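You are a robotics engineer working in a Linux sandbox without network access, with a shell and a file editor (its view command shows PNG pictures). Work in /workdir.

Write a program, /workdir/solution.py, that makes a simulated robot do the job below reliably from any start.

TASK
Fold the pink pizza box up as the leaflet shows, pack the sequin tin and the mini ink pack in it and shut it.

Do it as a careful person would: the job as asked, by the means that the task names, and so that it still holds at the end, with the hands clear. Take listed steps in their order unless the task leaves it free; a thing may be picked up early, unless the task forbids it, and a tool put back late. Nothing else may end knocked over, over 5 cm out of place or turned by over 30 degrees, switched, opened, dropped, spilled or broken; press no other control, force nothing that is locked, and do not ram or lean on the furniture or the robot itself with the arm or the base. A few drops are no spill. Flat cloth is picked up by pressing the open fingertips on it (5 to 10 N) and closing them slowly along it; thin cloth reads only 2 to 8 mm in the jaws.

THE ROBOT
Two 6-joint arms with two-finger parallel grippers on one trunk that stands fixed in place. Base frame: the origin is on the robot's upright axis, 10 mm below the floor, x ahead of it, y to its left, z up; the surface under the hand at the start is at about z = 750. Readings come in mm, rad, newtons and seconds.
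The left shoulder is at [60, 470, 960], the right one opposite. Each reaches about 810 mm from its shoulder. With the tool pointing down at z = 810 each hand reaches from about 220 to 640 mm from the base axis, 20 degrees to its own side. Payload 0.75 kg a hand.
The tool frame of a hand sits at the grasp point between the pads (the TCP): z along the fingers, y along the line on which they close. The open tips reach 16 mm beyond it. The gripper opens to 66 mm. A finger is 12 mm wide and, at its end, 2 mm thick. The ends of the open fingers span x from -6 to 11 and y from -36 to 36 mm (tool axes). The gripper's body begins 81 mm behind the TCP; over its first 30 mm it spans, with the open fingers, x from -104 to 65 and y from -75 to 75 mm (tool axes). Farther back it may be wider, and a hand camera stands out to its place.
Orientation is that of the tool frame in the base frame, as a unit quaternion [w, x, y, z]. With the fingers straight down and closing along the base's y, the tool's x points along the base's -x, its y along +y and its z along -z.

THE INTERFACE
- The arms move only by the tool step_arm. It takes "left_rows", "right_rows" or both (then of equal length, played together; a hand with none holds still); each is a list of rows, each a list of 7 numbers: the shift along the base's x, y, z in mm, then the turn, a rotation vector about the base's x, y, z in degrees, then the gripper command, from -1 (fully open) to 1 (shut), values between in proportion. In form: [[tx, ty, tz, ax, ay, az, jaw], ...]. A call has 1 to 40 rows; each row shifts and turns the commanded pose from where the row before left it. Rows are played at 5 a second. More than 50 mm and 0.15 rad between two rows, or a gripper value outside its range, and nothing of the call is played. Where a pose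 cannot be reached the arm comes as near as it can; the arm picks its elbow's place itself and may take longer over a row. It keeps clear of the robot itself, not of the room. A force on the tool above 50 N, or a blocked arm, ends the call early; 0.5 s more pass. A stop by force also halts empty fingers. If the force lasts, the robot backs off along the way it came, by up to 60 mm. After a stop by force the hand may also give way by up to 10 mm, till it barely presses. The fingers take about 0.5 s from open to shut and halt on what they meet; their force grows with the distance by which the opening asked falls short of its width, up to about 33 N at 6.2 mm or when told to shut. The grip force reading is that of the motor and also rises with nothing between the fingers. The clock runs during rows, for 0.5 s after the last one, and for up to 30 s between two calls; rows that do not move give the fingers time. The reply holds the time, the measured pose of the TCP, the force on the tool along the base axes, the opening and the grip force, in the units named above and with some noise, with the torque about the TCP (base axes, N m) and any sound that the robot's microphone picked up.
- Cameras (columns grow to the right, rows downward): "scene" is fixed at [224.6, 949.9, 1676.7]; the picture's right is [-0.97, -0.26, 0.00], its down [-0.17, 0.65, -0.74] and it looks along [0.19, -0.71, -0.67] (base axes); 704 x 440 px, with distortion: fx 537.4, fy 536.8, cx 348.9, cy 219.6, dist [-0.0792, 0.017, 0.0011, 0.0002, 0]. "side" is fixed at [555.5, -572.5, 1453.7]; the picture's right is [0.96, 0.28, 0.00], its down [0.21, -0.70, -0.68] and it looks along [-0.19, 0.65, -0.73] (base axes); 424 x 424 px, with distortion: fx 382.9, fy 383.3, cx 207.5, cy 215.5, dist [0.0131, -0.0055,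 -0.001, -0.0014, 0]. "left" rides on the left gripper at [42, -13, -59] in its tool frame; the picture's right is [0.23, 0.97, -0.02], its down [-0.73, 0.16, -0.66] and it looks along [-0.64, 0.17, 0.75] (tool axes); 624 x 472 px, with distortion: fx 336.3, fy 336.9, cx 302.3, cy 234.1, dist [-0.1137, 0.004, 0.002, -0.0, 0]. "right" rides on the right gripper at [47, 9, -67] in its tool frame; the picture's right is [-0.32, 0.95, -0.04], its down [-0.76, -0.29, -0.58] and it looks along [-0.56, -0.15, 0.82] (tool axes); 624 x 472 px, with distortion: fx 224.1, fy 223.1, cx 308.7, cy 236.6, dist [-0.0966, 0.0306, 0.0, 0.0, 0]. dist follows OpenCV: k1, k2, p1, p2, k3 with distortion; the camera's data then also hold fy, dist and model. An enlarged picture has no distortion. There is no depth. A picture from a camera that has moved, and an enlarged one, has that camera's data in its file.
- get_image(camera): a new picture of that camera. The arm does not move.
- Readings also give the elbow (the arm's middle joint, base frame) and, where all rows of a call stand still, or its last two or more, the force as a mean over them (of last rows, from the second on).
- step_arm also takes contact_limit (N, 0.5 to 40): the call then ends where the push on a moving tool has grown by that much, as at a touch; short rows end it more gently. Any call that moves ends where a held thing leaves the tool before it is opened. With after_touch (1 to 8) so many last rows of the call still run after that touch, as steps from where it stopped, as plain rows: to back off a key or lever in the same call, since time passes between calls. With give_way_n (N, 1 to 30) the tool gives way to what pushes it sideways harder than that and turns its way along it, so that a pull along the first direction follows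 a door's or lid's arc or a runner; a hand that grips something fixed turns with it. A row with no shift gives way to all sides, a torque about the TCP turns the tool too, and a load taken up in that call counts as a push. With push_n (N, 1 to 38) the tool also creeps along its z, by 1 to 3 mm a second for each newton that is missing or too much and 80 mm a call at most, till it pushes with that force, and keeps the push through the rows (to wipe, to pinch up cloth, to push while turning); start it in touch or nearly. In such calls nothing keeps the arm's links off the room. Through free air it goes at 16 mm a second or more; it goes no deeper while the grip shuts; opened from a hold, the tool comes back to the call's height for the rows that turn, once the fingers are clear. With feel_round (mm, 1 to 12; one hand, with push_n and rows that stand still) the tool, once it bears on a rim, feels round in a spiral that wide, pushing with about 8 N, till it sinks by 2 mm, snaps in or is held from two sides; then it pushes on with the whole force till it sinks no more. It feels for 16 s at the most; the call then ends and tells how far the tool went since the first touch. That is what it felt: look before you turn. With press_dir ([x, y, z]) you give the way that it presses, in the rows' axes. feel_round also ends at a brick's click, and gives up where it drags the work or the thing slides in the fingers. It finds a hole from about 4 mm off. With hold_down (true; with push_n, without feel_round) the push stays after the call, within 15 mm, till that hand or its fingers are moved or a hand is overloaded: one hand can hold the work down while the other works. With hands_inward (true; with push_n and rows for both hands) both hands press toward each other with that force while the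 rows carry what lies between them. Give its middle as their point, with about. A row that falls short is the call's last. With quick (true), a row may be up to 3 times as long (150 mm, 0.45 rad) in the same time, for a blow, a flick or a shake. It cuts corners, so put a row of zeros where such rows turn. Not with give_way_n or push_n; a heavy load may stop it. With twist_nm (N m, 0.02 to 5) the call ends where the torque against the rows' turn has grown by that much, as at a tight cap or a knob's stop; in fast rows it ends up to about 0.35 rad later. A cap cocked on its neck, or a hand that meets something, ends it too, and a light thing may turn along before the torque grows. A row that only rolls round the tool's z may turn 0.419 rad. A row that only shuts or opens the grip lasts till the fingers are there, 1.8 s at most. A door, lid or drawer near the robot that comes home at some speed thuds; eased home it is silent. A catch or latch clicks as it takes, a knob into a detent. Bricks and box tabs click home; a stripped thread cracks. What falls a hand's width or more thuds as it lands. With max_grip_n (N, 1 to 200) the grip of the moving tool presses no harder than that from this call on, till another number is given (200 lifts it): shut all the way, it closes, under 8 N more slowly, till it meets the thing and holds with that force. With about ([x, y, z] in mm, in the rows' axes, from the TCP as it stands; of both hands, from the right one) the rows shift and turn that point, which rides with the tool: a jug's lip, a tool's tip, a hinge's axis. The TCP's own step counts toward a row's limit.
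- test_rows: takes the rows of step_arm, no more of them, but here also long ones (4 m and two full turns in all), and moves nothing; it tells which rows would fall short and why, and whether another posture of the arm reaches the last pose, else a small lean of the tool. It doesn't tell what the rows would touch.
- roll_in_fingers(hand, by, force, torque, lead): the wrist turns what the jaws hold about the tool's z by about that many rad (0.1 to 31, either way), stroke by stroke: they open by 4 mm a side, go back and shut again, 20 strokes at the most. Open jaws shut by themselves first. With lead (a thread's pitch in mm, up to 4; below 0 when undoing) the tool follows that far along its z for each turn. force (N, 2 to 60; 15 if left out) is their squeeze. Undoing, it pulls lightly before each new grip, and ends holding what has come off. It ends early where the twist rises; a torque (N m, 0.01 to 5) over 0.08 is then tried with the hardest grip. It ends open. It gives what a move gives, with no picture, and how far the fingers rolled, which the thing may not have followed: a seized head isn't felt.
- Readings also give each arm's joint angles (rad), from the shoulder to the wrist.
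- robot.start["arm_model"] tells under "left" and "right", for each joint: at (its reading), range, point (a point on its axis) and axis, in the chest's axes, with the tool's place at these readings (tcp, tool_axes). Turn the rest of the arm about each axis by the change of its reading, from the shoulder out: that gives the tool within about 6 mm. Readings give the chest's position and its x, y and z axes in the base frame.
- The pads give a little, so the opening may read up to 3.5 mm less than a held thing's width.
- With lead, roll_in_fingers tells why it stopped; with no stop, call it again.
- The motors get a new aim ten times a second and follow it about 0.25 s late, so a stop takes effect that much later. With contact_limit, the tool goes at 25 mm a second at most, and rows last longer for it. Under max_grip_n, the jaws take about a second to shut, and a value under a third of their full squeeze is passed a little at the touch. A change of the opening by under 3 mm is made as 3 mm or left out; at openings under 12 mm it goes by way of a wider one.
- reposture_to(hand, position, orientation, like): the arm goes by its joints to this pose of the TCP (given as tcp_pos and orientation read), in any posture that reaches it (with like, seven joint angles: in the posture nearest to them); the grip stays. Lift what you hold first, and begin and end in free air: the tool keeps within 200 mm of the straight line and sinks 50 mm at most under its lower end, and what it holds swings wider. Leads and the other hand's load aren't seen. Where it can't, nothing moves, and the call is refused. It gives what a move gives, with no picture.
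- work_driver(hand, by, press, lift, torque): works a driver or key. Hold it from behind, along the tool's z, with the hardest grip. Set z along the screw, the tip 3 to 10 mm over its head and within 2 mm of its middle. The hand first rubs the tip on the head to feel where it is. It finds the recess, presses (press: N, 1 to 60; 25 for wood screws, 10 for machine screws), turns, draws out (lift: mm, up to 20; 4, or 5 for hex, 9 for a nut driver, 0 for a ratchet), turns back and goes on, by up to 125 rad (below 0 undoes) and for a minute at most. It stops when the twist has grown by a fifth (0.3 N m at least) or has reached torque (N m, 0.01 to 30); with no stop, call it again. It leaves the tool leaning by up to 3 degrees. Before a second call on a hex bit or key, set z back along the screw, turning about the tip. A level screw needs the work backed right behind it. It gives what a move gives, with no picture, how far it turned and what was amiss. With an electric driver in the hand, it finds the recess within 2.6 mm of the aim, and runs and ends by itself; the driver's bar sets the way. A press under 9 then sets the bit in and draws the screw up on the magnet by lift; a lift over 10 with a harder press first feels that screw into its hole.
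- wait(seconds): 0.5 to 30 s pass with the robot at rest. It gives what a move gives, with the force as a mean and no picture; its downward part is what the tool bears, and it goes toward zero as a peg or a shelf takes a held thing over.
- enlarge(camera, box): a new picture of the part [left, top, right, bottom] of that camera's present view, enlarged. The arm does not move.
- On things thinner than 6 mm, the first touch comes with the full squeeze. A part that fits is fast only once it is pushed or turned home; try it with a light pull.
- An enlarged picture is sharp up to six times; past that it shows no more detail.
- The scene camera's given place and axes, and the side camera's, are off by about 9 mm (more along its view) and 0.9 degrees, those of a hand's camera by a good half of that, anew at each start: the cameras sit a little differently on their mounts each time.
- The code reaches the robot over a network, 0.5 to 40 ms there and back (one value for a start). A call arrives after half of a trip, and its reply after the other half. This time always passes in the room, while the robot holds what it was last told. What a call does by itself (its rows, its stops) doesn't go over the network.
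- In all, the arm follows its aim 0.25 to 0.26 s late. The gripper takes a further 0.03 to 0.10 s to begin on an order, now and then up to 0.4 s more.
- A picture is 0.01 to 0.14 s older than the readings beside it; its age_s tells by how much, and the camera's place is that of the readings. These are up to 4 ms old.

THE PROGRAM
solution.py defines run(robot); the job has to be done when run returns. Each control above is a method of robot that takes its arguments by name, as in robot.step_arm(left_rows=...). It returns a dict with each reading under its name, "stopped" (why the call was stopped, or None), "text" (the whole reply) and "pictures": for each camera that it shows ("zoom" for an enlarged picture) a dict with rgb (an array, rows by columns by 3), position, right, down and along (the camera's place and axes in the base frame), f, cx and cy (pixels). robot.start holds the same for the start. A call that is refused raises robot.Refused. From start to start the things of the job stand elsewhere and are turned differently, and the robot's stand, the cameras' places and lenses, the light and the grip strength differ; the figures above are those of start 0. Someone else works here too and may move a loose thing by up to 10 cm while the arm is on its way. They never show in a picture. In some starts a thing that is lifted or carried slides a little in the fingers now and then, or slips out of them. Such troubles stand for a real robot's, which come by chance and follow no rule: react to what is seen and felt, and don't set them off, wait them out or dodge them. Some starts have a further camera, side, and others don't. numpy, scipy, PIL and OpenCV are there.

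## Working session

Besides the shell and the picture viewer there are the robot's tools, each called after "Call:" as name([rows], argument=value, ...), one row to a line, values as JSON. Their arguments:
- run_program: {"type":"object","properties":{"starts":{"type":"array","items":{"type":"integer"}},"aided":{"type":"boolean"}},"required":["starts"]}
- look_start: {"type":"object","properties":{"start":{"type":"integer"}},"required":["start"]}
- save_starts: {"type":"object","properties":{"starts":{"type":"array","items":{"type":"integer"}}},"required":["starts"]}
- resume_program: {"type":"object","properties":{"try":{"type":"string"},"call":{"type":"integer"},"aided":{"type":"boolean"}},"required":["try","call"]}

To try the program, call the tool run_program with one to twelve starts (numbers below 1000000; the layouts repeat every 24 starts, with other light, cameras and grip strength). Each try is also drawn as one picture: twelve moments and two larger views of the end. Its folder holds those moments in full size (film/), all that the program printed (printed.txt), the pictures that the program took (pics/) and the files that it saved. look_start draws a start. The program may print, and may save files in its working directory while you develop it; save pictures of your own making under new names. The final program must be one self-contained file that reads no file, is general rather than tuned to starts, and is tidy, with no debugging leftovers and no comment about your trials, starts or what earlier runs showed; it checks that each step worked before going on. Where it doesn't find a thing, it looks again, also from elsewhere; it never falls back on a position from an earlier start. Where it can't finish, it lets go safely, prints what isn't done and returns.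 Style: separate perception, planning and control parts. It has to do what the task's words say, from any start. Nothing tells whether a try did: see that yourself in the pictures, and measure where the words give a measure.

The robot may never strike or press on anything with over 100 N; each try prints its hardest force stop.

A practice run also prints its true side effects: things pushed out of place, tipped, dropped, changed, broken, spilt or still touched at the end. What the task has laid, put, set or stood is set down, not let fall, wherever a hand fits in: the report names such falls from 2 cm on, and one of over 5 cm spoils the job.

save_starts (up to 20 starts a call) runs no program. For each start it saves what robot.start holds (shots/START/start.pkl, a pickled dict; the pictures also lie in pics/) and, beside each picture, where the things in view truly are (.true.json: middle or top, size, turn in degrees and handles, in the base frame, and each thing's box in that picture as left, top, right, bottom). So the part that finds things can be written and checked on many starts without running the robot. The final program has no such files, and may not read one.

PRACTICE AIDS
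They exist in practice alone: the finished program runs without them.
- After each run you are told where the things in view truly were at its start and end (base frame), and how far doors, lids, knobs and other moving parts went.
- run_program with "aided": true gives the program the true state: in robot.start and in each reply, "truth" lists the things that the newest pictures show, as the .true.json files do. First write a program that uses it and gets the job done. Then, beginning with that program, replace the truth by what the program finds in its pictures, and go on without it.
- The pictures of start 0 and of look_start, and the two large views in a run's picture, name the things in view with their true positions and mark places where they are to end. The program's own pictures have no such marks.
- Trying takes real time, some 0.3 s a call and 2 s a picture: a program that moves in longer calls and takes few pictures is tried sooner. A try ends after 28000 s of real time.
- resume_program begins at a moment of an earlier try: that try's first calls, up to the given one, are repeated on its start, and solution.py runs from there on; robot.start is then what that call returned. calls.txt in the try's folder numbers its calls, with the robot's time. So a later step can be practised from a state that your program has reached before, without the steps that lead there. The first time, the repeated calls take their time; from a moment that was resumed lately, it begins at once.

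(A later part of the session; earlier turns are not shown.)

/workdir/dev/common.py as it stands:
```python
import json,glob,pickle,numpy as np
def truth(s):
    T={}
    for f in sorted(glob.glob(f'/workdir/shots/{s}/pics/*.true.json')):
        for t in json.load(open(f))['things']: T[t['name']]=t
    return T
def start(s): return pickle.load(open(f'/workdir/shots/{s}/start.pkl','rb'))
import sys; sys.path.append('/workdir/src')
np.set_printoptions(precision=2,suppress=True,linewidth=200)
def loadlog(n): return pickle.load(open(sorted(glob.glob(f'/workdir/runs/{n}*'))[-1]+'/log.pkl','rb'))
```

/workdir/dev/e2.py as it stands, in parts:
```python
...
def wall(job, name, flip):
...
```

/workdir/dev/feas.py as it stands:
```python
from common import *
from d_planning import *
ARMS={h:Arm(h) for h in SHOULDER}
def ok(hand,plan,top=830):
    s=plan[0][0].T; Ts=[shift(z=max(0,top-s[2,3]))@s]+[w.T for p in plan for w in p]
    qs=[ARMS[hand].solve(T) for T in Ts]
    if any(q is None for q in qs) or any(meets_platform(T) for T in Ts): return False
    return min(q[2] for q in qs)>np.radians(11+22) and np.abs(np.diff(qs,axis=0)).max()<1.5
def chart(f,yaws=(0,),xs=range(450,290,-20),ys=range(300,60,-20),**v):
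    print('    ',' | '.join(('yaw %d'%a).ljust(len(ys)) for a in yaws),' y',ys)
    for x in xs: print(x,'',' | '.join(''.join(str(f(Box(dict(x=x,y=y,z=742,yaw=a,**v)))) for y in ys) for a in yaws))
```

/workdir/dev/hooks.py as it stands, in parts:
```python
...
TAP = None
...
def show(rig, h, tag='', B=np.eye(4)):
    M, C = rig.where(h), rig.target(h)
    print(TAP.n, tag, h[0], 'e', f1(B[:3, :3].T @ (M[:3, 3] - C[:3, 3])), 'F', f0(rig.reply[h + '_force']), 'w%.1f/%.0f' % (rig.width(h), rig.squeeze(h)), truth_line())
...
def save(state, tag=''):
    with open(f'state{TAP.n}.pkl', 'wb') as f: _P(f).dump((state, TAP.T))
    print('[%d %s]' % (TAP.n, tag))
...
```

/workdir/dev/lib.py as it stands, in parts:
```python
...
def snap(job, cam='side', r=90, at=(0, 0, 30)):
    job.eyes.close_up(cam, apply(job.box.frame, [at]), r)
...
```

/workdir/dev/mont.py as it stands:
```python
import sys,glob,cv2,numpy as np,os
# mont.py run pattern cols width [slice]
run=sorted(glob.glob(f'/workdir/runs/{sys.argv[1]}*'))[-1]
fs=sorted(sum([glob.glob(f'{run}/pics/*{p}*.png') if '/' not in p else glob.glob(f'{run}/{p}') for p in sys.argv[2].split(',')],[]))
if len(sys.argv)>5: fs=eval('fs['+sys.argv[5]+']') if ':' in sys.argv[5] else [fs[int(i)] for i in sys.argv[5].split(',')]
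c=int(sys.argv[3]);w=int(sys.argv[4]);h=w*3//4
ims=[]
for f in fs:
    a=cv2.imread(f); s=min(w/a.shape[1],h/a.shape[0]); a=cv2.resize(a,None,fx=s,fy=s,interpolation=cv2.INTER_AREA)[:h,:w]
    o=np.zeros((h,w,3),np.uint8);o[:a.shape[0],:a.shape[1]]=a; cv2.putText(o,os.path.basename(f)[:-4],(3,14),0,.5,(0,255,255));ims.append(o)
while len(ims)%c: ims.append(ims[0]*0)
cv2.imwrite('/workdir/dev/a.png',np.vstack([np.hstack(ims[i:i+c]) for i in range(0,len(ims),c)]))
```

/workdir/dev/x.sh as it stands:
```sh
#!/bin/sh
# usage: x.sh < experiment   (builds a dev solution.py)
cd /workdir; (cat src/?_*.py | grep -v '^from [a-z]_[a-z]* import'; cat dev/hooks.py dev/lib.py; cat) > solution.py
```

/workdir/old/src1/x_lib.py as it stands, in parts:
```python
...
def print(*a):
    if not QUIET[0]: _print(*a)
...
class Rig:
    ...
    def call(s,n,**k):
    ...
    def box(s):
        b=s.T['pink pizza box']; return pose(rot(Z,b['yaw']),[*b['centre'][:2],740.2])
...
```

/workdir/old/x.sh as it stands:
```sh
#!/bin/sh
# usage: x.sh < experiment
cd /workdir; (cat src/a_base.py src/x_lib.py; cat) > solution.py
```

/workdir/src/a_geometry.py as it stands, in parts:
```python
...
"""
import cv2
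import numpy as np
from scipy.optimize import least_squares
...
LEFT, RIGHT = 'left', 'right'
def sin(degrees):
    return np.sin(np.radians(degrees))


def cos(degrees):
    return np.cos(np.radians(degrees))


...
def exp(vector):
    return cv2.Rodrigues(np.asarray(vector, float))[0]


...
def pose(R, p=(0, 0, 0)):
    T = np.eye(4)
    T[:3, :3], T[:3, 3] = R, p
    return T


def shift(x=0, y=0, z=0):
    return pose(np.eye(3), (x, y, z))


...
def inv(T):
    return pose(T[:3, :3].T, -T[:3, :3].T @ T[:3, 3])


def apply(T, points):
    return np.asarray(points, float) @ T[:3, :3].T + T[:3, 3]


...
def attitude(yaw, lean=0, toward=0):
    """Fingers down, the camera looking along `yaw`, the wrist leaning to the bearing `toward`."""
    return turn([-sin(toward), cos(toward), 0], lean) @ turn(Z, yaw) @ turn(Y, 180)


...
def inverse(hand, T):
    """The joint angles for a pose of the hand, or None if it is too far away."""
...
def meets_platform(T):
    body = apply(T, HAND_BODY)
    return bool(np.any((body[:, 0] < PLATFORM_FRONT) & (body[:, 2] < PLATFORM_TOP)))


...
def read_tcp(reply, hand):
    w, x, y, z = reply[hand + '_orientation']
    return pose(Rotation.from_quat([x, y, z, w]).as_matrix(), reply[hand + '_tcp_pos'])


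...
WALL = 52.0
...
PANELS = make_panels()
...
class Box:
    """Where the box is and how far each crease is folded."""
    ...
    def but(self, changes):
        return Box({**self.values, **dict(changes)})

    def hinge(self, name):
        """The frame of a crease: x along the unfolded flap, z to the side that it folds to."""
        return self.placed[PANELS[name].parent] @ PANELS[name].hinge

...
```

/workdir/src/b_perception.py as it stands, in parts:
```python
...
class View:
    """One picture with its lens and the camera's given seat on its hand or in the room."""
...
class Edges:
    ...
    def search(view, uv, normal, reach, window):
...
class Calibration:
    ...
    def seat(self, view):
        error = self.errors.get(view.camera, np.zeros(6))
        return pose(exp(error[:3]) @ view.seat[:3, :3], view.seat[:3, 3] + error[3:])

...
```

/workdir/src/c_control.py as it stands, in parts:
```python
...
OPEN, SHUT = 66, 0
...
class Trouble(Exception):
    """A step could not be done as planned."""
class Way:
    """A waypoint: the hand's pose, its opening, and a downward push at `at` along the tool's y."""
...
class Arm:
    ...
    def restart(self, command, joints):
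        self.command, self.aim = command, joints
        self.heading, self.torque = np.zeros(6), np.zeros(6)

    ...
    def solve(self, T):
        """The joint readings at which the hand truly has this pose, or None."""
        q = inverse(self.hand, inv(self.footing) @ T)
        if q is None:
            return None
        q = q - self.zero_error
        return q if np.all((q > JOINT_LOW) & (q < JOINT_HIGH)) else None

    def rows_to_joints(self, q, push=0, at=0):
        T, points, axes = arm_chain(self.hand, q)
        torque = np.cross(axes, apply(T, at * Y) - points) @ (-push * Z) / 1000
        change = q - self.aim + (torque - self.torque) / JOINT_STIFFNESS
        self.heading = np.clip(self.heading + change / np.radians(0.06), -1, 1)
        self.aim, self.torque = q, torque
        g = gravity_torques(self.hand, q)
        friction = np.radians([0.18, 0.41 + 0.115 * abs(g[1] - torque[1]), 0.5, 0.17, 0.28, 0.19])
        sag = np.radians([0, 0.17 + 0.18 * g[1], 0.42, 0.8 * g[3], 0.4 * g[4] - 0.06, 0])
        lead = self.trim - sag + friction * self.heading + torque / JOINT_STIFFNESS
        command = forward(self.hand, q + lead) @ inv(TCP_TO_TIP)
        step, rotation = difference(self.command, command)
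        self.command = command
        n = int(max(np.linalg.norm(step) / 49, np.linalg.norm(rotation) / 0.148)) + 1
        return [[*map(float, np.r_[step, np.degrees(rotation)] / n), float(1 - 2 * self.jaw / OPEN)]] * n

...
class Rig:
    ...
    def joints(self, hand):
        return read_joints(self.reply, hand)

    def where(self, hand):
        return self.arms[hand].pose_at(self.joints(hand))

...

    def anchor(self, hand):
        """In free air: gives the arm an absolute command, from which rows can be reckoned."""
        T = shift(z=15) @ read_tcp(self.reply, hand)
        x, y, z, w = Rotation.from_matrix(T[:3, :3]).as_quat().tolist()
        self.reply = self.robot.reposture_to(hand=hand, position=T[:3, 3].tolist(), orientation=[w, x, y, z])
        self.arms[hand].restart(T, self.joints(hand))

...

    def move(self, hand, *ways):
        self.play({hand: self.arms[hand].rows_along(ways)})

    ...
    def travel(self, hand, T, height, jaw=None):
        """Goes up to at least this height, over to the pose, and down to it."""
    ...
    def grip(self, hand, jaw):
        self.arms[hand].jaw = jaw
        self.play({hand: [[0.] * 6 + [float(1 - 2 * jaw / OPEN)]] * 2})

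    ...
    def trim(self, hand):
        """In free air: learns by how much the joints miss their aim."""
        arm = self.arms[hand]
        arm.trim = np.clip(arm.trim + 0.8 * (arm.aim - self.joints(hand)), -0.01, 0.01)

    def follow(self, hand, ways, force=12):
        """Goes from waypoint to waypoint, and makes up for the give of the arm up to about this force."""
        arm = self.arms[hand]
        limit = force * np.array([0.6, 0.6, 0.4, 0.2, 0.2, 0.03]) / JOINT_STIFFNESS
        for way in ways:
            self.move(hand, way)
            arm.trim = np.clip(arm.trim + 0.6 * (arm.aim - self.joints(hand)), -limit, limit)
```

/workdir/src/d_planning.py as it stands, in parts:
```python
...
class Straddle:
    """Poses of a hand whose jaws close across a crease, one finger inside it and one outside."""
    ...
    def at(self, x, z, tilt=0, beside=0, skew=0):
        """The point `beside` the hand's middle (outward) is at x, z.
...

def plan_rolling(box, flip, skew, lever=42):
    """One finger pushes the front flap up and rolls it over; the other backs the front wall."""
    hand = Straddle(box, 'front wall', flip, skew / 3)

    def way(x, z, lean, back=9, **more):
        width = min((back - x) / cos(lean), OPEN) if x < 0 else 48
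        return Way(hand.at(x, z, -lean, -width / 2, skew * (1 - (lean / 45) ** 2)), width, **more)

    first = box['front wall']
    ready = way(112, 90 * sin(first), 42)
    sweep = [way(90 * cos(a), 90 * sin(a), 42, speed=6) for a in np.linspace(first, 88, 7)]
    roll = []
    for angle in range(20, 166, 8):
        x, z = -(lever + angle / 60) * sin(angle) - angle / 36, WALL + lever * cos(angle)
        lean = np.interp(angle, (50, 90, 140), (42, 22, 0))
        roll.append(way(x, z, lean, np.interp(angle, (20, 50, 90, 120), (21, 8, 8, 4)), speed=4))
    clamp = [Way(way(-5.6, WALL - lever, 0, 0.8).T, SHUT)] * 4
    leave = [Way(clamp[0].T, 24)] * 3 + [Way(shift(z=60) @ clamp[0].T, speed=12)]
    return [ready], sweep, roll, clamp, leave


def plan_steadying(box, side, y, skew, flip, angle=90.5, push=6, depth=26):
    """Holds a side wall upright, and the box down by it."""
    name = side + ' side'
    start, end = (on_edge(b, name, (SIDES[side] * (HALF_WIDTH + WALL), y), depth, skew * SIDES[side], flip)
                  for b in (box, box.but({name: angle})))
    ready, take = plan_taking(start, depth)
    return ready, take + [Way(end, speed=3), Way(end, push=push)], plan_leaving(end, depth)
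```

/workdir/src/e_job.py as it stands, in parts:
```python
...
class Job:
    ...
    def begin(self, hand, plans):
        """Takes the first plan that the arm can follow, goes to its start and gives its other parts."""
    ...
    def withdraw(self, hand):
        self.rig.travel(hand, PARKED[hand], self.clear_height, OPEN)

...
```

View /workdir/runs/048_start0/film.png

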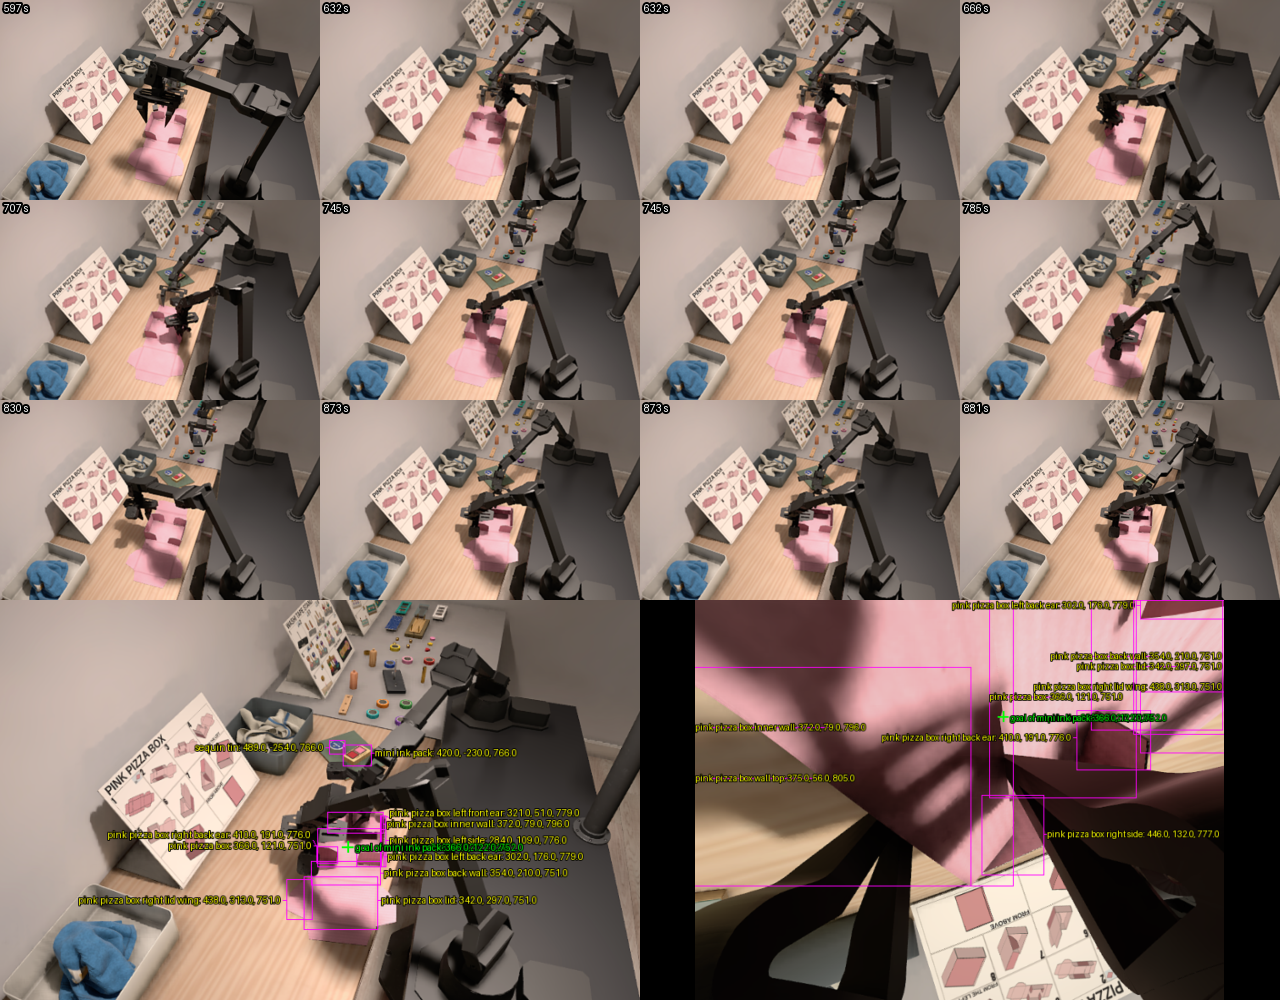

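```bash
cd /workdir && python - <<'E'
import re
p='src/c_control.py'; s=open(p).read()
old=s[s.index("    def anchor(self, hand):"):s.index("    def move(self, hand, *ways):")]
new='''    def order(self, hand, T):
        """Gives the arm an absolute command, from which rows can be reckoned."""
        x, y, z, w = Rotation.from_matrix(T[:3, :3]).as_quat().tolist()
        self.reply = self.robot.reposture_to(hand=hand, position=T[:3, 3].tolist(), orientation=[w, x, y, z],
                                             like=self.reply[hand + '_joint angles'])

    def anchor(self, hand):
        T = shift(z=15) @ read_tcp(self.reply, hand)
        self.order(hand, T)
        self.arms[hand].restart(T, self.joints(hand))

    def play(self, rows):
        """Plays rows of one or both hands; the one that is done first holds still.

        Card that is being folded may lose touch with a finger, which stops the call. The rows then go on.
        """
        count = max(map(len, rows.values()))
        rows = {hand: r + [[0.] * 6 + r[-1][6:]] * (count - len(r)) for hand, r in rows.items()}
        done = 0
        while done < count:
            self.reply = self.robot.step_arm(**{hand + '_rows': r[done:done + 40] for hand, r in rows.items()})
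            fault = self.reply['stopped'] or next((key for key in self.reply if 'out of reach' in key), None)
            lost = fault and re.search(r'row (\\d+).*left the tool', fault)
            done += int(lost.group(1)) if lost else 40
            for hand, arm in self.arms.items():
                if hand in rows and lost:
                    print('LOST', TAP.n, fault)
                    self.order(hand, arm.command_before(rows[hand][done:]))
                elif hand in rows and fault:
                    arm.restart(read_tcp(self.reply, hand), self.joints(hand))
            if fault and not lost:
                raise Trouble(fault)

'''
s=s.replace(old,new)
s=s.replace('''    def rows_to_joints(self''','''    def command_before(self, rows):
        T = self.command
        for row in rows[::-1]:
            T = pose(exp(-np.radians(row[3:6])) @ T[:3, :3], T[:3, 3] - row[:3])
        return T

    def rows_to_joints(self''')
open(p,'w').write(s)
p='src/a_geometry.py'; s=open(p).read()
s=s.replace('import cv2\n','import re\n\nimport cv2\n',1); open(p,'w').write(s)
p='src/d_planning.py'; s=open(p).read()
old=s[s.index("def plan_rolling"):s.index("def plan_steadying")]
new='''def plan_rolling(box, flip, skew, lever=42):
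    """One finger pushes the front flap up and rolls it over; then the jaws clamp the doubled wall."""
    hand = Straddle(box, 'front wall', flip, skew / 3)

    def way(x, z, lean, width=OPEN, **more):
        return Way(hand.at(x, z, -lean, -width / 2, skew * (1 - (lean / 45) ** 2)), width, **more)

    def tip(angle):
        return -(lever + angle / 60) * sin(angle) - angle / 36, WALL + lever * cos(angle)

    first = box['front wall']
    ready = way(112, 90 * sin(first), 42, 48)
    sweep = [way(90 * cos(a), 90 * sin(a), 42, 48, speed=6) for a in np.linspace(first, 88, 7)]
    roll = [way(*tip(a), np.interp(a, (50, 90, 140), (42, 22, 0)), min(OPEN, 44 + a / 2.5), speed=4)
            for a in range(20, 158, 8)]
    narrow = [way(*tip(156), 0, width, speed=4) for width in range(60, 25, -6)]
    clamp = [Way(way(-5.6, WALL - lever, 0, 6.4).T, SHUT)] * 4
    leave = [Way(clamp[0].T, 24)] * 3 + [Way(shift(z=60) @ clamp[0].T, speed=12)]
    return [ready], sweep, roll, narrow, clamp, leave


'''
s=s.replace(old,new); open(p,'w').write(s)
E
cat > dev/e3.py <<'E'
RESUME=('047',345)
def main(robot):
    job = begin(robot); rig = job.rig
    hold, off = job.begin(LEFT, [plan_steadying(job.box, 'right', 28, 30, f) for f in (1, -1)]); rig.move(LEFT, *hold); show(rig, LEFT, 'hold')
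    H = job.box.hinge('front wall')
    sweep, roll, narrow, clamp, leave = job.begin(RIGHT, [plan_rolling(job.box, f, k) for k in (20, 30) for f in (1, -1)])
    rig.move(RIGHT, *sweep); show(rig, RIGHT, '', H)
    for i in range(0, len(roll), 2):
        rig.follow(RIGHT, roll[i:i + 2], 6); show(rig, RIGHT, '', H)
    job.parts=(off,narrow,clamp,leave); save(job)
    rig.follow(RIGHT, narrow, 6); show(rig, RIGHT, 'narrow', H)
    rig.move(RIGHT, *clamp); show(rig, RIGHT, '', H); snap(job, 'side', 90, (0, -65, 40)); snap(job, 'scene', 70, (0, -65, 40))
    save(job); rig.arms[RIGHT].trim *= 0
    rig.move(RIGHT, *leave); job.withdraw(RIGHT); rig.move(LEFT, *off); job.look(); save(job)
E
dev/x.sh < dev/e3.py
```

```text
(no output)
```

Call:
resume_program(try="047_start0", call=345, aided=true)

```text
start 0: the program ran to its end; ended at 910 s after 43 calls; force stops 0; side effects: none; picture: runs/049_start0/film.png
truly, at the start (base frame, mm): pink pizza box middle [417.0, 109.0, 750.0], turned -2.0 degrees; sequin tin middle [489.0, -254.0, 766.0], turned -36.0 degrees; pink pizza box inside top [417.0, 110.0, 751.0], turned -2.0 degrees; mini ink pack middle [420.0, -230.0, 766.0], turned -120.0 degrees; pink pizza box left side middle [310.0, 112.0, 750.0], turned to -0.0 degrees (shut 90.0, open 0.0); pink pizza box left back ear middle [314.0, 202.0, 750.0], turned to 0.0 degrees (shut 90.0, open 0.0); small project board middle [444.0, -245.0, 753.0], turned 44.0 degrees; pink pizza box inner wall middle [412.0, -38.0, 750.0], turned to 0.0 degrees (shut 90.0, open 0.0); pink pizza box back wall middle [420.0, 199.0, 750.0], turned to -0.0 degrees (shut 90.0, open 0.0); pink pizza box left front ear middle [308.0, 21.0, 750.0], turned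 to -0.0 degrees (shut 90.0, open 0.0); pink pizza box wall top middle [413.0, -10.0, 750.0], turned to -0.0 degrees (shut 90.0, open 0.0); pink pizza box left lid wing middle [326.0, 293.0, 750.0], turned to 0.0 degrees (shut 90.0, open 0.0); pink pizza box front wall middle [414.0, 18.0, 750.0], turned to -0.0 degrees (shut 90.0, open 0.0); pink pizza box lid middle [423.0, 286.0, 750.0], turned to 0.0 degrees (shut 90.0, open 0.0); pink pizza box right side middle [524.0, 105.0, 750.0], turned to -0.0 degrees (shut 90.0, open 0.0); pink pizza box right back ear middle [527.0, 195.0, 750.0], turned to 0.0 degrees (shut 90.0, open 0.0)
truly, at the end (base frame, mm): pink pizza box middle [368.0, 120.0, 751.0], turned 9.0 degrees; sequin tin middle [489.0, -254.0, 766.0], turned -36.0 degrees; pink pizza box inside top [368.0, 121.0, 752.0], turned 9.0 degrees; mini ink pack middle [420.0, -230.0, 766.0], turned -120.0 degrees; small project board middle [444.0, -245.0, 753.0], turned 44.0 degrees; pink pizza box lid middle [340.0, 295.0, 751.0], turned to -0.0 degrees (shut 90.0, open 0.0); pink pizza box lid flap middle [326.0, 377.0, 751.0], turned to 0.1 degrees (shut 90.0, open 0.0); purple dotty washi roll middle [315.0, -468.0, 756.0], turned -100.0 degrees; pink pizza box right back ear middle [415.0, 192.0, 781.0], turned to 87.0 degrees (shut 90.0, open 0.0); pink pizza box right lid wing middle [435.0, 314.0, 751.0], turned to 1.3 degrees (shut 90.0, open 0.0); pink pizza box left back ear middle [302.0, 173.0, 780.0], turned to 87.4 degrees (shut 90.0, open 0.0); pink pizza box left lid wing middle [243.0, 283.0, 751.0], turned to 0.5 degrees (shut 90.0, open 0.0); pink pizza box back wall middle [354.0, 209.0, 751.0], turned to 0.0 degrees (shut 90.0, open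 0.0); teal dotty washi roll middle [418.0, -487.0, 756.0], turned -139.0 degrees; pink pizza box wall top middle [384.0, 23.0, 794.0], turned to 22.7 degrees (shut 90.0, open 0.0); pink pizza box right side middle [453.0, 134.0, 776.0], turned to 80.0 degrees (shut 90.0, open 0.0)
truly, parts that move: pink pizza box left side turns from 90 (shut) to 0 (open) degrees: -0 at the start, -0 to 87.7 on the way, 81.6 at the end; pink pizza box left back ear turns from 90 (shut) to 0 (open) degrees: 0 at the start, 0 to 87.4 on the way, 87.4 at the end; pink pizza box inner wall turns from 90 (shut) to 0 (open) degrees: 0 at the start, 0 to 129.4 on the way, 76.2 at the end; pink pizza box back wall turns from 90 (shut) to 0 (open) degrees: -0 at the start, -0.1 to 0.3 on the way, 0 at the end; pink pizza box left front ear turns from 90 (shut) to 0 (open) degrees: -0 at the start, -0 to 95.1 on the way, 87.6 at the end; pink pizza box wall top turns from 90 (shut) to 0 (open) degrees: -0 at the start, -0 to 51.1 on the way, 22.7 at the end; pink pizza box left lid wing turns from 90 (shut) to 0 (open) degrees: 0 at the start, 0 to 0.5 on the way, 0.5 at the end; pink pizza box front wall turns from 90 (shut) to 0 (open) degrees: -0 at the start, -0 to 91.1 on the way, 51.7 at the end
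348 hold l e 2.2 -0.4 3.3 F 8 -2 16 w0.9/32 box 367 121 751 8 0 FW33 IW7 LS80 LFE88 LBE87 RS90 RFE88 RBE87
351  r e 0.5 1.0 1.5 F -8 -10 3 w47.8/0 box 367 121 750 8 0 FW84 WT5 IW13 LS80 LFE88 LBE87 RS91 RFE89 RBE87
353  r e 0.9 1.2 1.7 F -7 -11 4 w54.7/0 box 367 121 750 8 0 FW90 WT10 IW23 LS80 LFE92 LBE87 RS91 RFE90 RBE87
355  r e -0.5 0.9 0.8 F -9 -12 3 w61.5/0 box 367 121 750 8 0 FW90 WT18 IW33 LS80 LFE93 LBE87 RS91 RFE90 RBE87
357  r e -0.4 1.0 2.2 F 2 1 -5 w64.4/0 box 367 121 750 8 0 FW90 WT20 IW46 LS80 LFE94 LBE87 RS91 RFE90 RBE87
359  r e 0.9 0.7 0.6 F -7 -14 4 w64.4/0 box 367 121 750 8 0 FW91 WT18 IW66 LS81 LFE95 LBE87 RS91 RFE93 RBE87
361  r e -0.3 2.3 4.1 F -8 -17 8 w64.1/0 box 367 121 750 8 0 FW91 WT16 IW79 LS82 LFE95 LBE87 RS91 RFE113 RBE87
363  r e -1.8 -3.8 -5.5 F -7 -14 3 w64.8/1 box 367 121 750 8 0 FW88 WT15 IW99 LS84 LFE89 LBE87 RS91 RFE90 RBE87
365  r e -3.5 -4.0 0.0 F -8 -12 1 w65.3/2 box 367 121 750 8 0 FW89 WT15 IW104 LS85 LFE89 LBE87 RS91 RFE90 RBE87
367  r e -2.2 -3.0 -1.6 F -10 -13 1 w65.3/2 box 367 120 751 9 1 FW90 WT16 IW118 LS85 LFE90 LBE87 RS92 RFE90 RBE87
369  r e -0.3 -0.5 -1.5 F 7 26 -8 w65.6/3 box 369 116 752 11 1 FW90 WT23 IW124 LS86 LFE90 LBE87 RS92 RFE90 RBE87
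[369 ]
375 narrow r e 1.9 0.6 -0.4 F -10 -19 2 w31.3/4 box 367 114 753 11 2 FW90 WT17 IW129 LS87 LFE90 LBE87 RS92 RFE90 RBE87
376  r e 3.9 1.0 0.6 F -0 6 -3 w5.8/17 box 368 120 750 9 0 FW91 WT51 IW128 LS88 LFE90 LBE87 RS91 RFE90 RBE87
[378 ]
    box 368 120 751 9 0 FW52 WT23 IW76 LS82 LFE88 LBE87 RS80 RFE88 RBE87
[388 ]
```

```bash
cd /workdir && python dev/mont.py 049 zoom,left 2 640 0:4
```

```text
(no output)
```

View /workdir/dev/a.png

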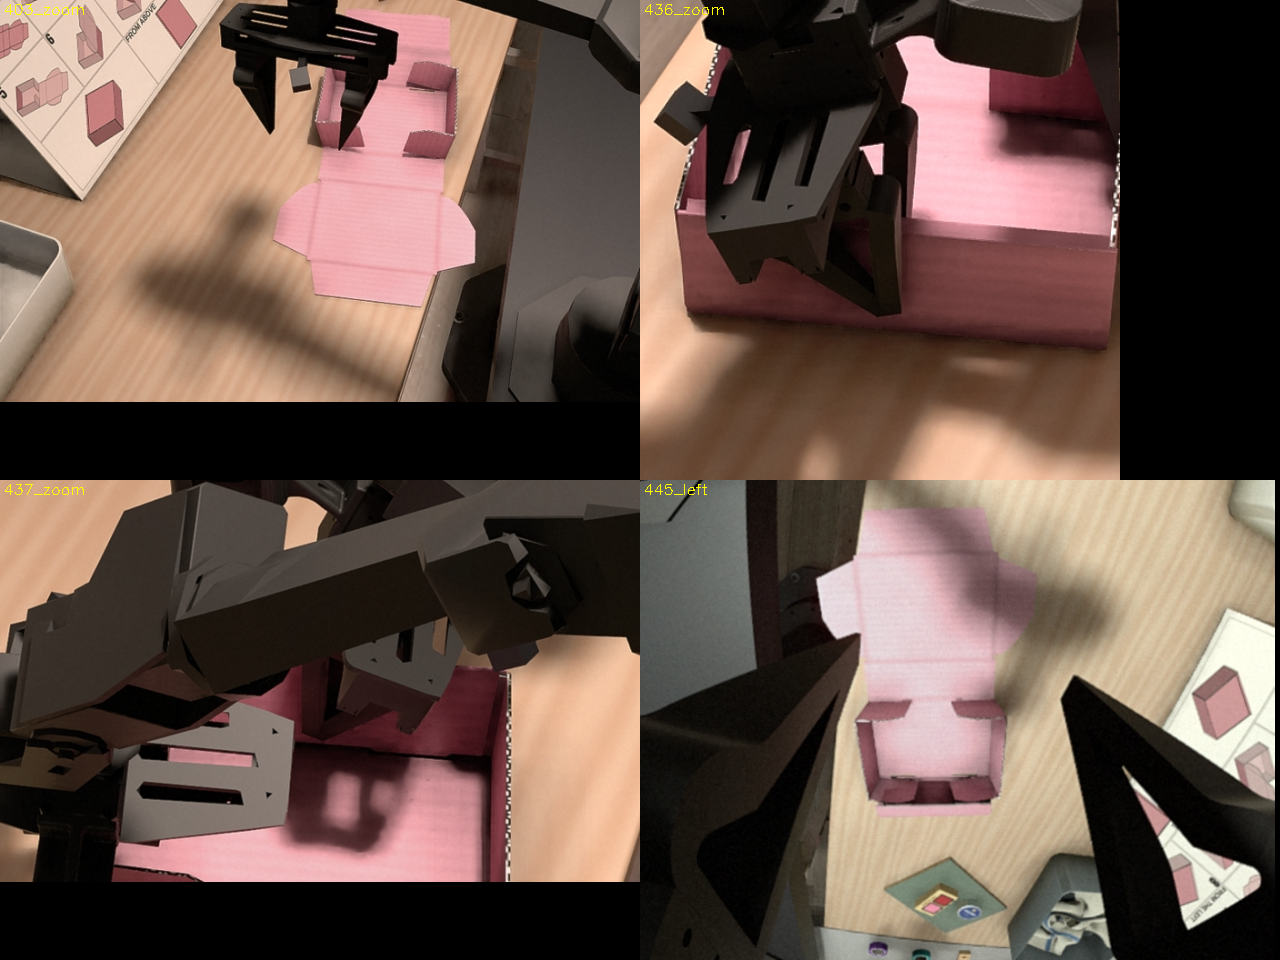

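```bash
cd /workdir && cat >> dev/feas.py <<'E'
def hand_points(w=20):
    P=[]
    def bx(x0,x1,y0,y1,z0,z1,s=8):
        P.extend([(x,y,z) for x in np.linspace(x0,x1,int((x1-x0)/s)+2) for y in np.linspace(y0,y1,int((y1-y0)/s)+2) for z in np.linspace(z0,z1,int((z1-z0)/s)+2)])
    bx(-104,-60,-22,22,-145,-100); bx(-60,-20,-22,22,-160,-120); bx(-25,25,-35,35,-230,-111); bx(-25,25,-65,65,-115,-97); bx(30,62,-28,24,-98,-60)
    for d in np.arange(0,97,4):
        for s in (-1,1):
            for x in np.linspace(-4.3-min(d*.21,20),7.7+min(d*.51,22),4):
                for y in (w/2,w/2+2+d*.25+(8 if d>70 else 0)): P.append((x,s*y,-d))
    return np.array(P)
from scipy.spatial import cKDTree
def gap(A,B,wa=20,wb=20): return cKDTree(apply(A,hand_points(wa))).query(apply(B,hand_points(wb)))[0].min()
E
cd dev && python -c "
from feas import *
b=Box(dict(x=368,y=120,z=742,yaw=9)); b=b.but({'front wall':33})
for k in (20,30):
  for f in (1,-1): print(k,f,ok(RIGHT,plan_rolling(b,f,k)))
C=plan_rolling(b,-1,20)[-2][0].T; print(inv(b.frame)@C)
for x in (45,60,70):
  for lean in (30,45):
    for yaw in (-90,-120,-60,90):
      T=b.frame@shift(x,-66,54)@attitude(yaw,lean,yaw+180 if yaw<0 else 90); print(x,lean,yaw,round(gap(T,C,0,6)),ARMS[LEFT].solve(T))
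"
```

```text
20 1 False
20 -1 True
30 1 False
30 -1 True
[[ -0.94  -0.     0.34   6.67]
 [  0.     1.     0.   -62.2 ]
 [ -0.34   0.    -0.94  10.  ]
 [  0.     0.     0.     1.  ]]
45 30 -90 1 [-0.72  0.62  1.62 -0.63  0.58  1.17]
45 30 -120 0 [-0.65  0.75  1.36 -0.62  0.97  1.63]
45 30 -60 1 [-0.83  0.57  1.72 -0.09  0.33  0.13]
45 30 90 1 [-0.72  0.62  1.62 -0.63  0.58 -1.97]
45 45 -90 3 [-0.65  0.62  1.78 -1.36  0.52  1.93]
45 45 -120 2 [-0.57  0.79  1.43 -0.96  1.    1.95]
45 45 -60 1 [-0.83  0.55  1.92 -2.77  0.13  2.82]
45 45 90 0 [-0.65  0.62  1.78 -1.36  0.52 -1.21]
60 30 -90 2 [-0.69  0.65  1.57 -0.62  0.61  1.18]
60 30 -120 2 [-0.63  0.79  1.3  -0.61  1.    1.63]
60 30 -60 0 [-0.8   0.59  1.68 -0.12  0.35  0.19]
60 30 90 1 [-0.69  0.65  1.57 -0.62  0.61 -1.97]
60 45 -90 3 [-0.62  0.64  1.73 -1.31  0.55  1.89]
60 45 -120 1 [-0.55  0.82  1.36 -0.94  1.04  1.93]
60 45 -60 1 [-0.8   0.57  1.89 -2.53  0.12  2.6 ]
60 45 90 1 [-0.62  0.64  1.73 -1.31  0.55 -1.25]
70 30 -90 1 [-0.68  0.67  1.53 -0.61  0.63  1.18]
70 30 -120 1 [-0.62  0.81  1.25 -0.6   1.03  1.62]
70 30 -60 0 [-0.79  0.61  1.65 -0.14  0.37  0.22]
70 30 90 1 [-0.68  0.67  1.53 -0.61  0.63 -1.96]
70 45 -90 2 [-0.61  0.66  1.7  -1.28  0.56  1.86]
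70 45 -120 4 [-0.53  0.84  1.31 -0.93  1.06  1.91]
70 45 -60 0 [-0.78  0.58  1.86 -2.36  0.11  2.44]
70 45 90 1 [-0.61  0.66  1.7  -1.28  0.56 -1.28]
```

```bash
cd /workdir/dev && sed -i 's/bx(30,62,-28,24,-98,-60)/bx(33,65,-25,25,-100,-68)/' feas.py && python -c "
from feas import *
b=Box(dict(x=368,y=120,z=742,yaw=9)); b=b.but({'front wall':33})
for k in (0,10,20,-10,-20,-30):
  p=plan_rolling(b,1,k); print(k,[''.join('P' if meets_platform(w.T) else '.' if ARMS[RIGHT].solve(w.T) is not None else 'F' if inverse(RIGHT,w.T) is None else 'J' for w in part) for part in p], np.degrees(inverse(RIGHT,p[0][0].T)), (inv(b.frame)@p[-2][0].T)[:3,2])
p=plan_rolling(b,1,20)
for part in p:
  for w in part[::3]: print(np.degrees(inverse(RIGHT,w.T)))
C=plan_rolling(b,-1,20)[-2][0].T
res=[]
for x in (65,):
  for lean in (25,40):
    for yaw in range(-180,180,30):
     for tow in (0,30,60,90):
      T=b.frame@shift(x,-63,54)@attitude(yaw,lean,tow)
      if ARMS[LEFT].solve(T) is not None: res.append((round(gap(T,C,0,6)),x,yaw,lean,tow))
print(sorted(res)[-15:])
"; python - <<'E'
import sys; sys.path.append('/workdir/dev')
from common import *
from b_perception import *
for s in range(0,24,2):
    st=start(s); print([np.round(View(c,st['pictures'][c],st).seat[:3,3]).tolist() for c in ('left','right')])
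E
```

```text
0 ['.', '...JJJJ', 'JJJJJ........JFFFF', 'FFFFFF', 'FFFF', 'FFFF'] [ 35.26  39.42  97.31  63.92  41.92 156.92] [-0. -0. -1.]
10 ['.', '....JJJ', 'JJJJJ.............', '.....J', '....', '....'] [ 35.35  39.25  97.69  64.94  40.6  156.09] [ 0.17  0.   -0.98]
20 ['.', '....JJJ', 'JJJJJ.............', '......', '....', '....'] [ 35.45  39.1   98.05  66.04  39.27 155.21] [ 0.34  0.   -0.94]
-10 ['.', '...JJJJ', 'JJJJJ......FFFFFFF', 'FFFFFF', 'FFFF', 'FFFF'] [ 35.17  39.61  96.93  62.95  43.25 157.69] [-0.17 -0.   -0.98]
-20 ['.', '...JJJJ', 'JJJJJ....FFFFFFFFF', 'FFFFFF', 'FFFF', 'FFFF'] [ 35.1   39.81  96.53  62.05  44.58 158.4 ] [-0.34 -0.   -0.94]
-30 ['.', '...JJJJ', 'JJJJJ...FFFFFFFFFF', 'FFFFFF', 'FFFF', 'FFFF'] [ 35.03  40.02  96.13  61.2   45.92 159.07] [-0.5  -0.   -0.87]
[ 35.45  39.1   98.05  66.04  39.27 155.21]
[ 39.55  41.39  93.14  64.49  37.77 160.95]
[ 42.8   40.06  88.42  58.39  38.53 171.44]
[  46.75   42.54   80.72   53.05   38.83 -178.77]
[  48.23   44.3    77.19   51.16   38.92 -175.31]
[  49.29   47.04   74.49   51.04   38.19 -174.46]
[  53.97   47.23   72.65   29.48   32.83 -153.41]
[  58.93   49.77   66.67    1.66   37.55 -128.23]
[  62.04   54.12   58.87  -12.02   47.93 -118.63]
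[  63.95   59.63   48.93  -18.68   60.97 -117.43]
[  63.55   58.68   52.12  -19.02   58.73 -117.01]
[  64.07   60.75   47.93  -18.72   60.9  -117.27]
[  64.12   61.34   47.46  -18.75   60.8  -117.17]
[  64.12   61.34   47.46  -18.75   60.8  -117.17]
[  64.12   61.34   47.46  -18.75   60.8  -117.17]
[  64.12   56.18   45.84  -17.72   67.23 -119.52]
[(2, 65, -60, 40, 90), (2, 65, 0, 40, 30), (2, 65, 0, 40, 90), (2, 65, 90, 40, 60), (2, 65, 150, 25, 30), (3, 65, -180, 40, 30), (3, 65, -150, 40, 30), (4, 65, -180, 40, 60), (5, 65, -30, 40, 30), (7, 65, -90, 40, 60), (7, 65, -60, 40, 30), (7, 65, 120, 40, 30), (8, 65, -90, 40, 30), (8, 65, 90, 40, 30), (11, 65, -120, 40, 30)]
[[41.0, -14.0, -76.0], [48.0, 9.0, -83.0]]
[[49.0, -17.0, -86.0], [53.0, 20.0, -85.0]]
[[53.0, -9.0, -80.0], [50.0, 11.0, -80.0]]
[[46.0, -7.0, -81.0], [47.0, 11.0, -80.0]]
[[49.0, -7.0, -86.0], [52.0, 14.0, -82.0]]
[[42.0, -18.0, -81.0], [52.0, 19.0, -81.0]]
[[52.0, -20.0, -85.0], [53.0, 7.0, -80.0]]
[[52.0, -20.0, -85.0], [58.0, 10.0, -85.0]]
[[57.0, -10.0, -86.0], [46.0, 7.0, -79.0]]
[[56.0, -17.0, -85.0], [50.0, 9.0, -81.0]]
[[50.0, -17.0, -82.0], [46.0, 7.0, -79.0]]
[[47.0, -9.0, -79.0], [53.0, 16.0, -80.0]]
```

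```bash
cd /workdir && python - <<'E'
p='src/d_planning.py'; s=open(p).read()
s=s.replace("def plan_rolling(box, flip, skew, lever=42):","def plan_rolling(box, flip, skew, lever=42, first_skew=12, along=-20):")
s=s.replace("Straddle(box, 'front wall', flip, skew / 3)","Straddle(box, 'front wall', flip, along)")
s=s.replace("skew * (1 - (lean / 45) ** 2))","skew + (first_skew - skew) * (lean / 42) ** 2)")
open(p,'w').write(s)
E
cd dev && python -c "
from feas import *
def f(b):
    r=sum(2**i*ok(RIGHT,plan_rolling(b,1,22,first_skew=k)) for i,k in enumerate((15,25,35)))
    return r or '.'
chart(f,(0,10,20,30),range(430,310,-20),range(200,40,-20),**{'front wall':33})
b=Box(dict(x=368,y=120,z=742,yaw=9)); b=b.but({'front wall':33})
for k in (15,25,35):
  p=plan_rolling(b,1,22,first_skew=k); print(k)
  for part in p[:3]:
    for w in part[::4]: print(np.degrees(inverse(RIGHT,w.T)).round())
"
```

```text
     yaw 0    | yaw 10   | yaw 20   | yaw 30    y range(200, 40, -20)
430  .....4.. | ........ | ........ | ........
410  ....444. | ........ | ........ | ........
390  ....444. | ........ | ........ | ........
370  ...44444 | ........ | ........ | ........
350  ...44444 | ........ | ........ | ........
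330  ........ | ........ | ........ | ........
15
[ 41.  33. 114. 100.  25. 125.]
[ 45.  35. 109.  98.  22. 131.]
[ 50.  33. 102.  78.  19. 157.]
[ 54.  37.  93.  63.  18. 175.]
[ 56.  41.  90.  59.  16. 180.]
[  62.   44.   79.   -3.   25. -120.]
[  65.   50.   68.  -18.   43. -111.]
[  67.   55.   61.  -23.   55. -111.]
25
[ 45.  32. 119. 140.  22.  89.]
[ 50.  34. 114. 144.  18.  90.]
[ 54.  32. 107. 131.   9. 107.]
[ 59.  36.  98. 108.   4. 133.]
[ 60.  39.  94.  99.   3. 143.]
[  63.   44.   81.  -13.   23. -110.]
[  65.   50.   68.  -19.   42. -110.]
[  67.   55.   61.  -23.   55. -111.]
35
[ 50.  33. 123. 176.  28.  60.]
[  55.   35.  117. -176.   25.   55.]
[  59.   33.  110. -161.   16.   43.]
[  63.   36.  101. -138.   12.   22.]
[  64.   40.   97. -131.   12.   16.]
[ 64.  43.  83. -26.  21. -97.]
[  66.   50.   69.  -20.   42. -109.]
[  67.   55.   61.  -23.   55. -111.]
```

```bash
cd /workdir/dev && sed -i 's/bx(33,65,-25,25,-100,-68)/bx(36,68,-28,28,-100,-72)/' feas.py && cat >> feas.py <<'E'
def panel_points(b,names,s=3):
    P=[]
    for n in names:
        c=PANELS[n].corners; g=np.array([(x,y,0) for x in np.linspace(c[:,0].min(),c[:,0].max(),int(np.ptp(c[:,0])/s)+2) for y in np.linspace(c[:,1].min(),c[:,1].max(),int(np.ptp(c[:,1])/s)+2)])
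        g=g[np.all(g@PANELS[n].normals.T<=(c*PANELS[n].normals).sum(1)+1e-6,1)]; P.append(apply(b.placed[n],g))
    return np.concatenate(P)
def boxgap(T,w,b,names): return cKDTree(panel_points(b,names)).query(apply(T,hand_points(w)))[0].min()
E
python -c "
from feas import *
b=Box(dict(x=368,y=120,z=742,yaw=9)); b=b.but({'front wall':33,'left side':86,'right side':90})
for sk in (25,32,40):
  for al in (-25,-15,0):
    p=plan_rolling(b,-1,sk,first_skew=0,along=al); C=p[-2][0].T
    res=[]
    for x in (60,):
      for lean in (15,30,45):
        for yaw,tow in ((-90,90),(-90,60),(-120,60),(-60,90),(90,90),(90,60)):
          T=b.frame@shift(x,-63,54)@attitude(yaw,lean,tow)
          if ARMS[LEFT].solve(T) is not None: res.append((round(gap(T,C,0,6)),yaw,lean,tow))
    print(sk,al,ok(RIGHT,p),round(boxgap(C,6,b,['left side'])),round(boxgap(shift(z=8)@C,6,b,['left side'])),sorted(res)[-5:])
"
```

```text
25 -25 True 7 10 [(15, -120, 30, 60), (20, -90, 45, 90), (30, -90, 45, 60), (30, 90, 45, 60), (34, -120, 45, 60)]
25 -15 True 6 12 [(8, -60, 45, 90), (12, -90, 45, 90), (25, -120, 45, 60), (26, -90, 45, 60), (26, 90, 45, 60)]
25 0 True 2 6 [(2, 90, 30, 60), (8, -60, 45, 90), (12, -120, 45, 60), (13, 90, 45, 60), (20, -90, 45, 60)]
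32 -25 True 1 3 [(28, -90, 45, 90), (32, -120, 30, 60), (39, -90, 45, 60), (39, 90, 45, 60), (48, -120, 45, 60)]
32 -15 True 1 7 [(23, -120, 30, 60), (25, -90, 45, 90), (32, -90, 45, 60), (32, 90, 45, 60), (40, -120, 45, 60)]
32 0 True 2 1 [(11, -120, 30, 60), (13, -90, 45, 90), (26, -90, 45, 60), (26, 90, 45, 60), (27, -120, 45, 60)]
40 -25 True 1 1 [(34, 90, 30, 60), (43, -120, 30, 60), (54, -90, 45, 60), (54, 90, 45, 60), (64, -120, 45, 60)]
40 -15 True 0 2 [(29, 90, 45, 90), (37, -120, 30, 60), (45, -90, 45, 60), (45, 90, 45, 60), (55, -120, 45, 60)]
40 0 True 1 1 [(27, -90, 45, 90), (30, -120, 30, 60), (34, -90, 45, 60), (34, 90, 45, 60), (42, -120, 45, 60)]
```

```bash
cd /workdir && python - <<'E'
p='src/d_planning.py'; s=open(p).read()
s=s.replace("def plan_rolling(box, flip, skew, lever=42, first_skew=12, along=-20):","def plan_rolling(box, skew, lever=42):")
s=s.replace("Straddle(box, 'front wall', flip, along)","Straddle(box, 'front wall', -1, -25)")
s=s.replace("skew + (first_skew - skew) * (lean / 42) ** 2)","skew * (1 - (lean / 45) ** 2))")
s=s.replace("clamp = [Way(way(-5.6, WALL - lever, 0, 6.4).T, SHUT)] * 4","clamp = [way(-12, 13, 0, 18), Way(way(-5.6, 13, 0, 6.4).T, 4.5)]")
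open(p,'w').write(s)
E
cat > dev/e3.py <<'E'
RESUME=('047',345)
def main(robot):
    job = begin(robot); rig = job.rig
    hold, off = job.begin(LEFT, [plan_steadying(job.box, 'right', 28, 30, f) for f in (1, -1)]); rig.move(LEFT, *hold); show(rig, LEFT, 'hold')
    H = job.box.hinge('front wall')
    sweep, roll, narrow, clamp, leave = job.begin(RIGHT, [plan_rolling(job.box, 24)])
    rig.move(RIGHT, *sweep); show(rig, RIGHT, '', H)
    for i in range(0, len(roll), 3):
        rig.follow(RIGHT, roll[i:i + 3], 6); show(rig, RIGHT, '', H)
    rig.follow(RIGHT, narrow, 6); show(rig, RIGHT, 'narrow', H); rig.arms[RIGHT].trim *= 0
    rig.move(RIGHT, *clamp); rig.grip(RIGHT, 4.5); show(rig, RIGHT, '', H)
    rig.move(LEFT, *off); show(rig, RIGHT, 'off', H)
    job.leave = leave; save(job)
    W = rig.where(RIGHT) @ inv(clamp[-1].T); B = shift(*(rig.where(RIGHT)[:2, 3] - clamp[-1].T[:2, 3])) @ job.box.frame
    K = lambda z, y=-64: B @ shift(58, y, z) @ attitude(-105, 45, 72)
    rig.travel(LEFT, K(80, 20), job.box['z'] + 100, SHUT); rig.move(LEFT, Way(K(66))); rig.trim(LEFT); show(rig, LEFT, 'above', H)
    rig.move(LEFT, Way(K(57), speed=3)); snap(job, 'side', 40, (58, -65, 50))
    for F in (5, 10, 15, 20, 25, 30, 35):
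        rig.move(LEFT, *[Way(K(57), push=F)] * 2); show(rig, LEFT, 'F%d' % F, H)
    snap(job, 'side', 40, (58, -65, 50))
    rig.move(LEFT, Way(K(70)), Way(K(90, 30)))
    rig.move(RIGHT, *leave); job.withdraw(RIGHT); job.look(); save(job)
E
dev/x.sh < dev/e3.py
```

```text
(no output)
```

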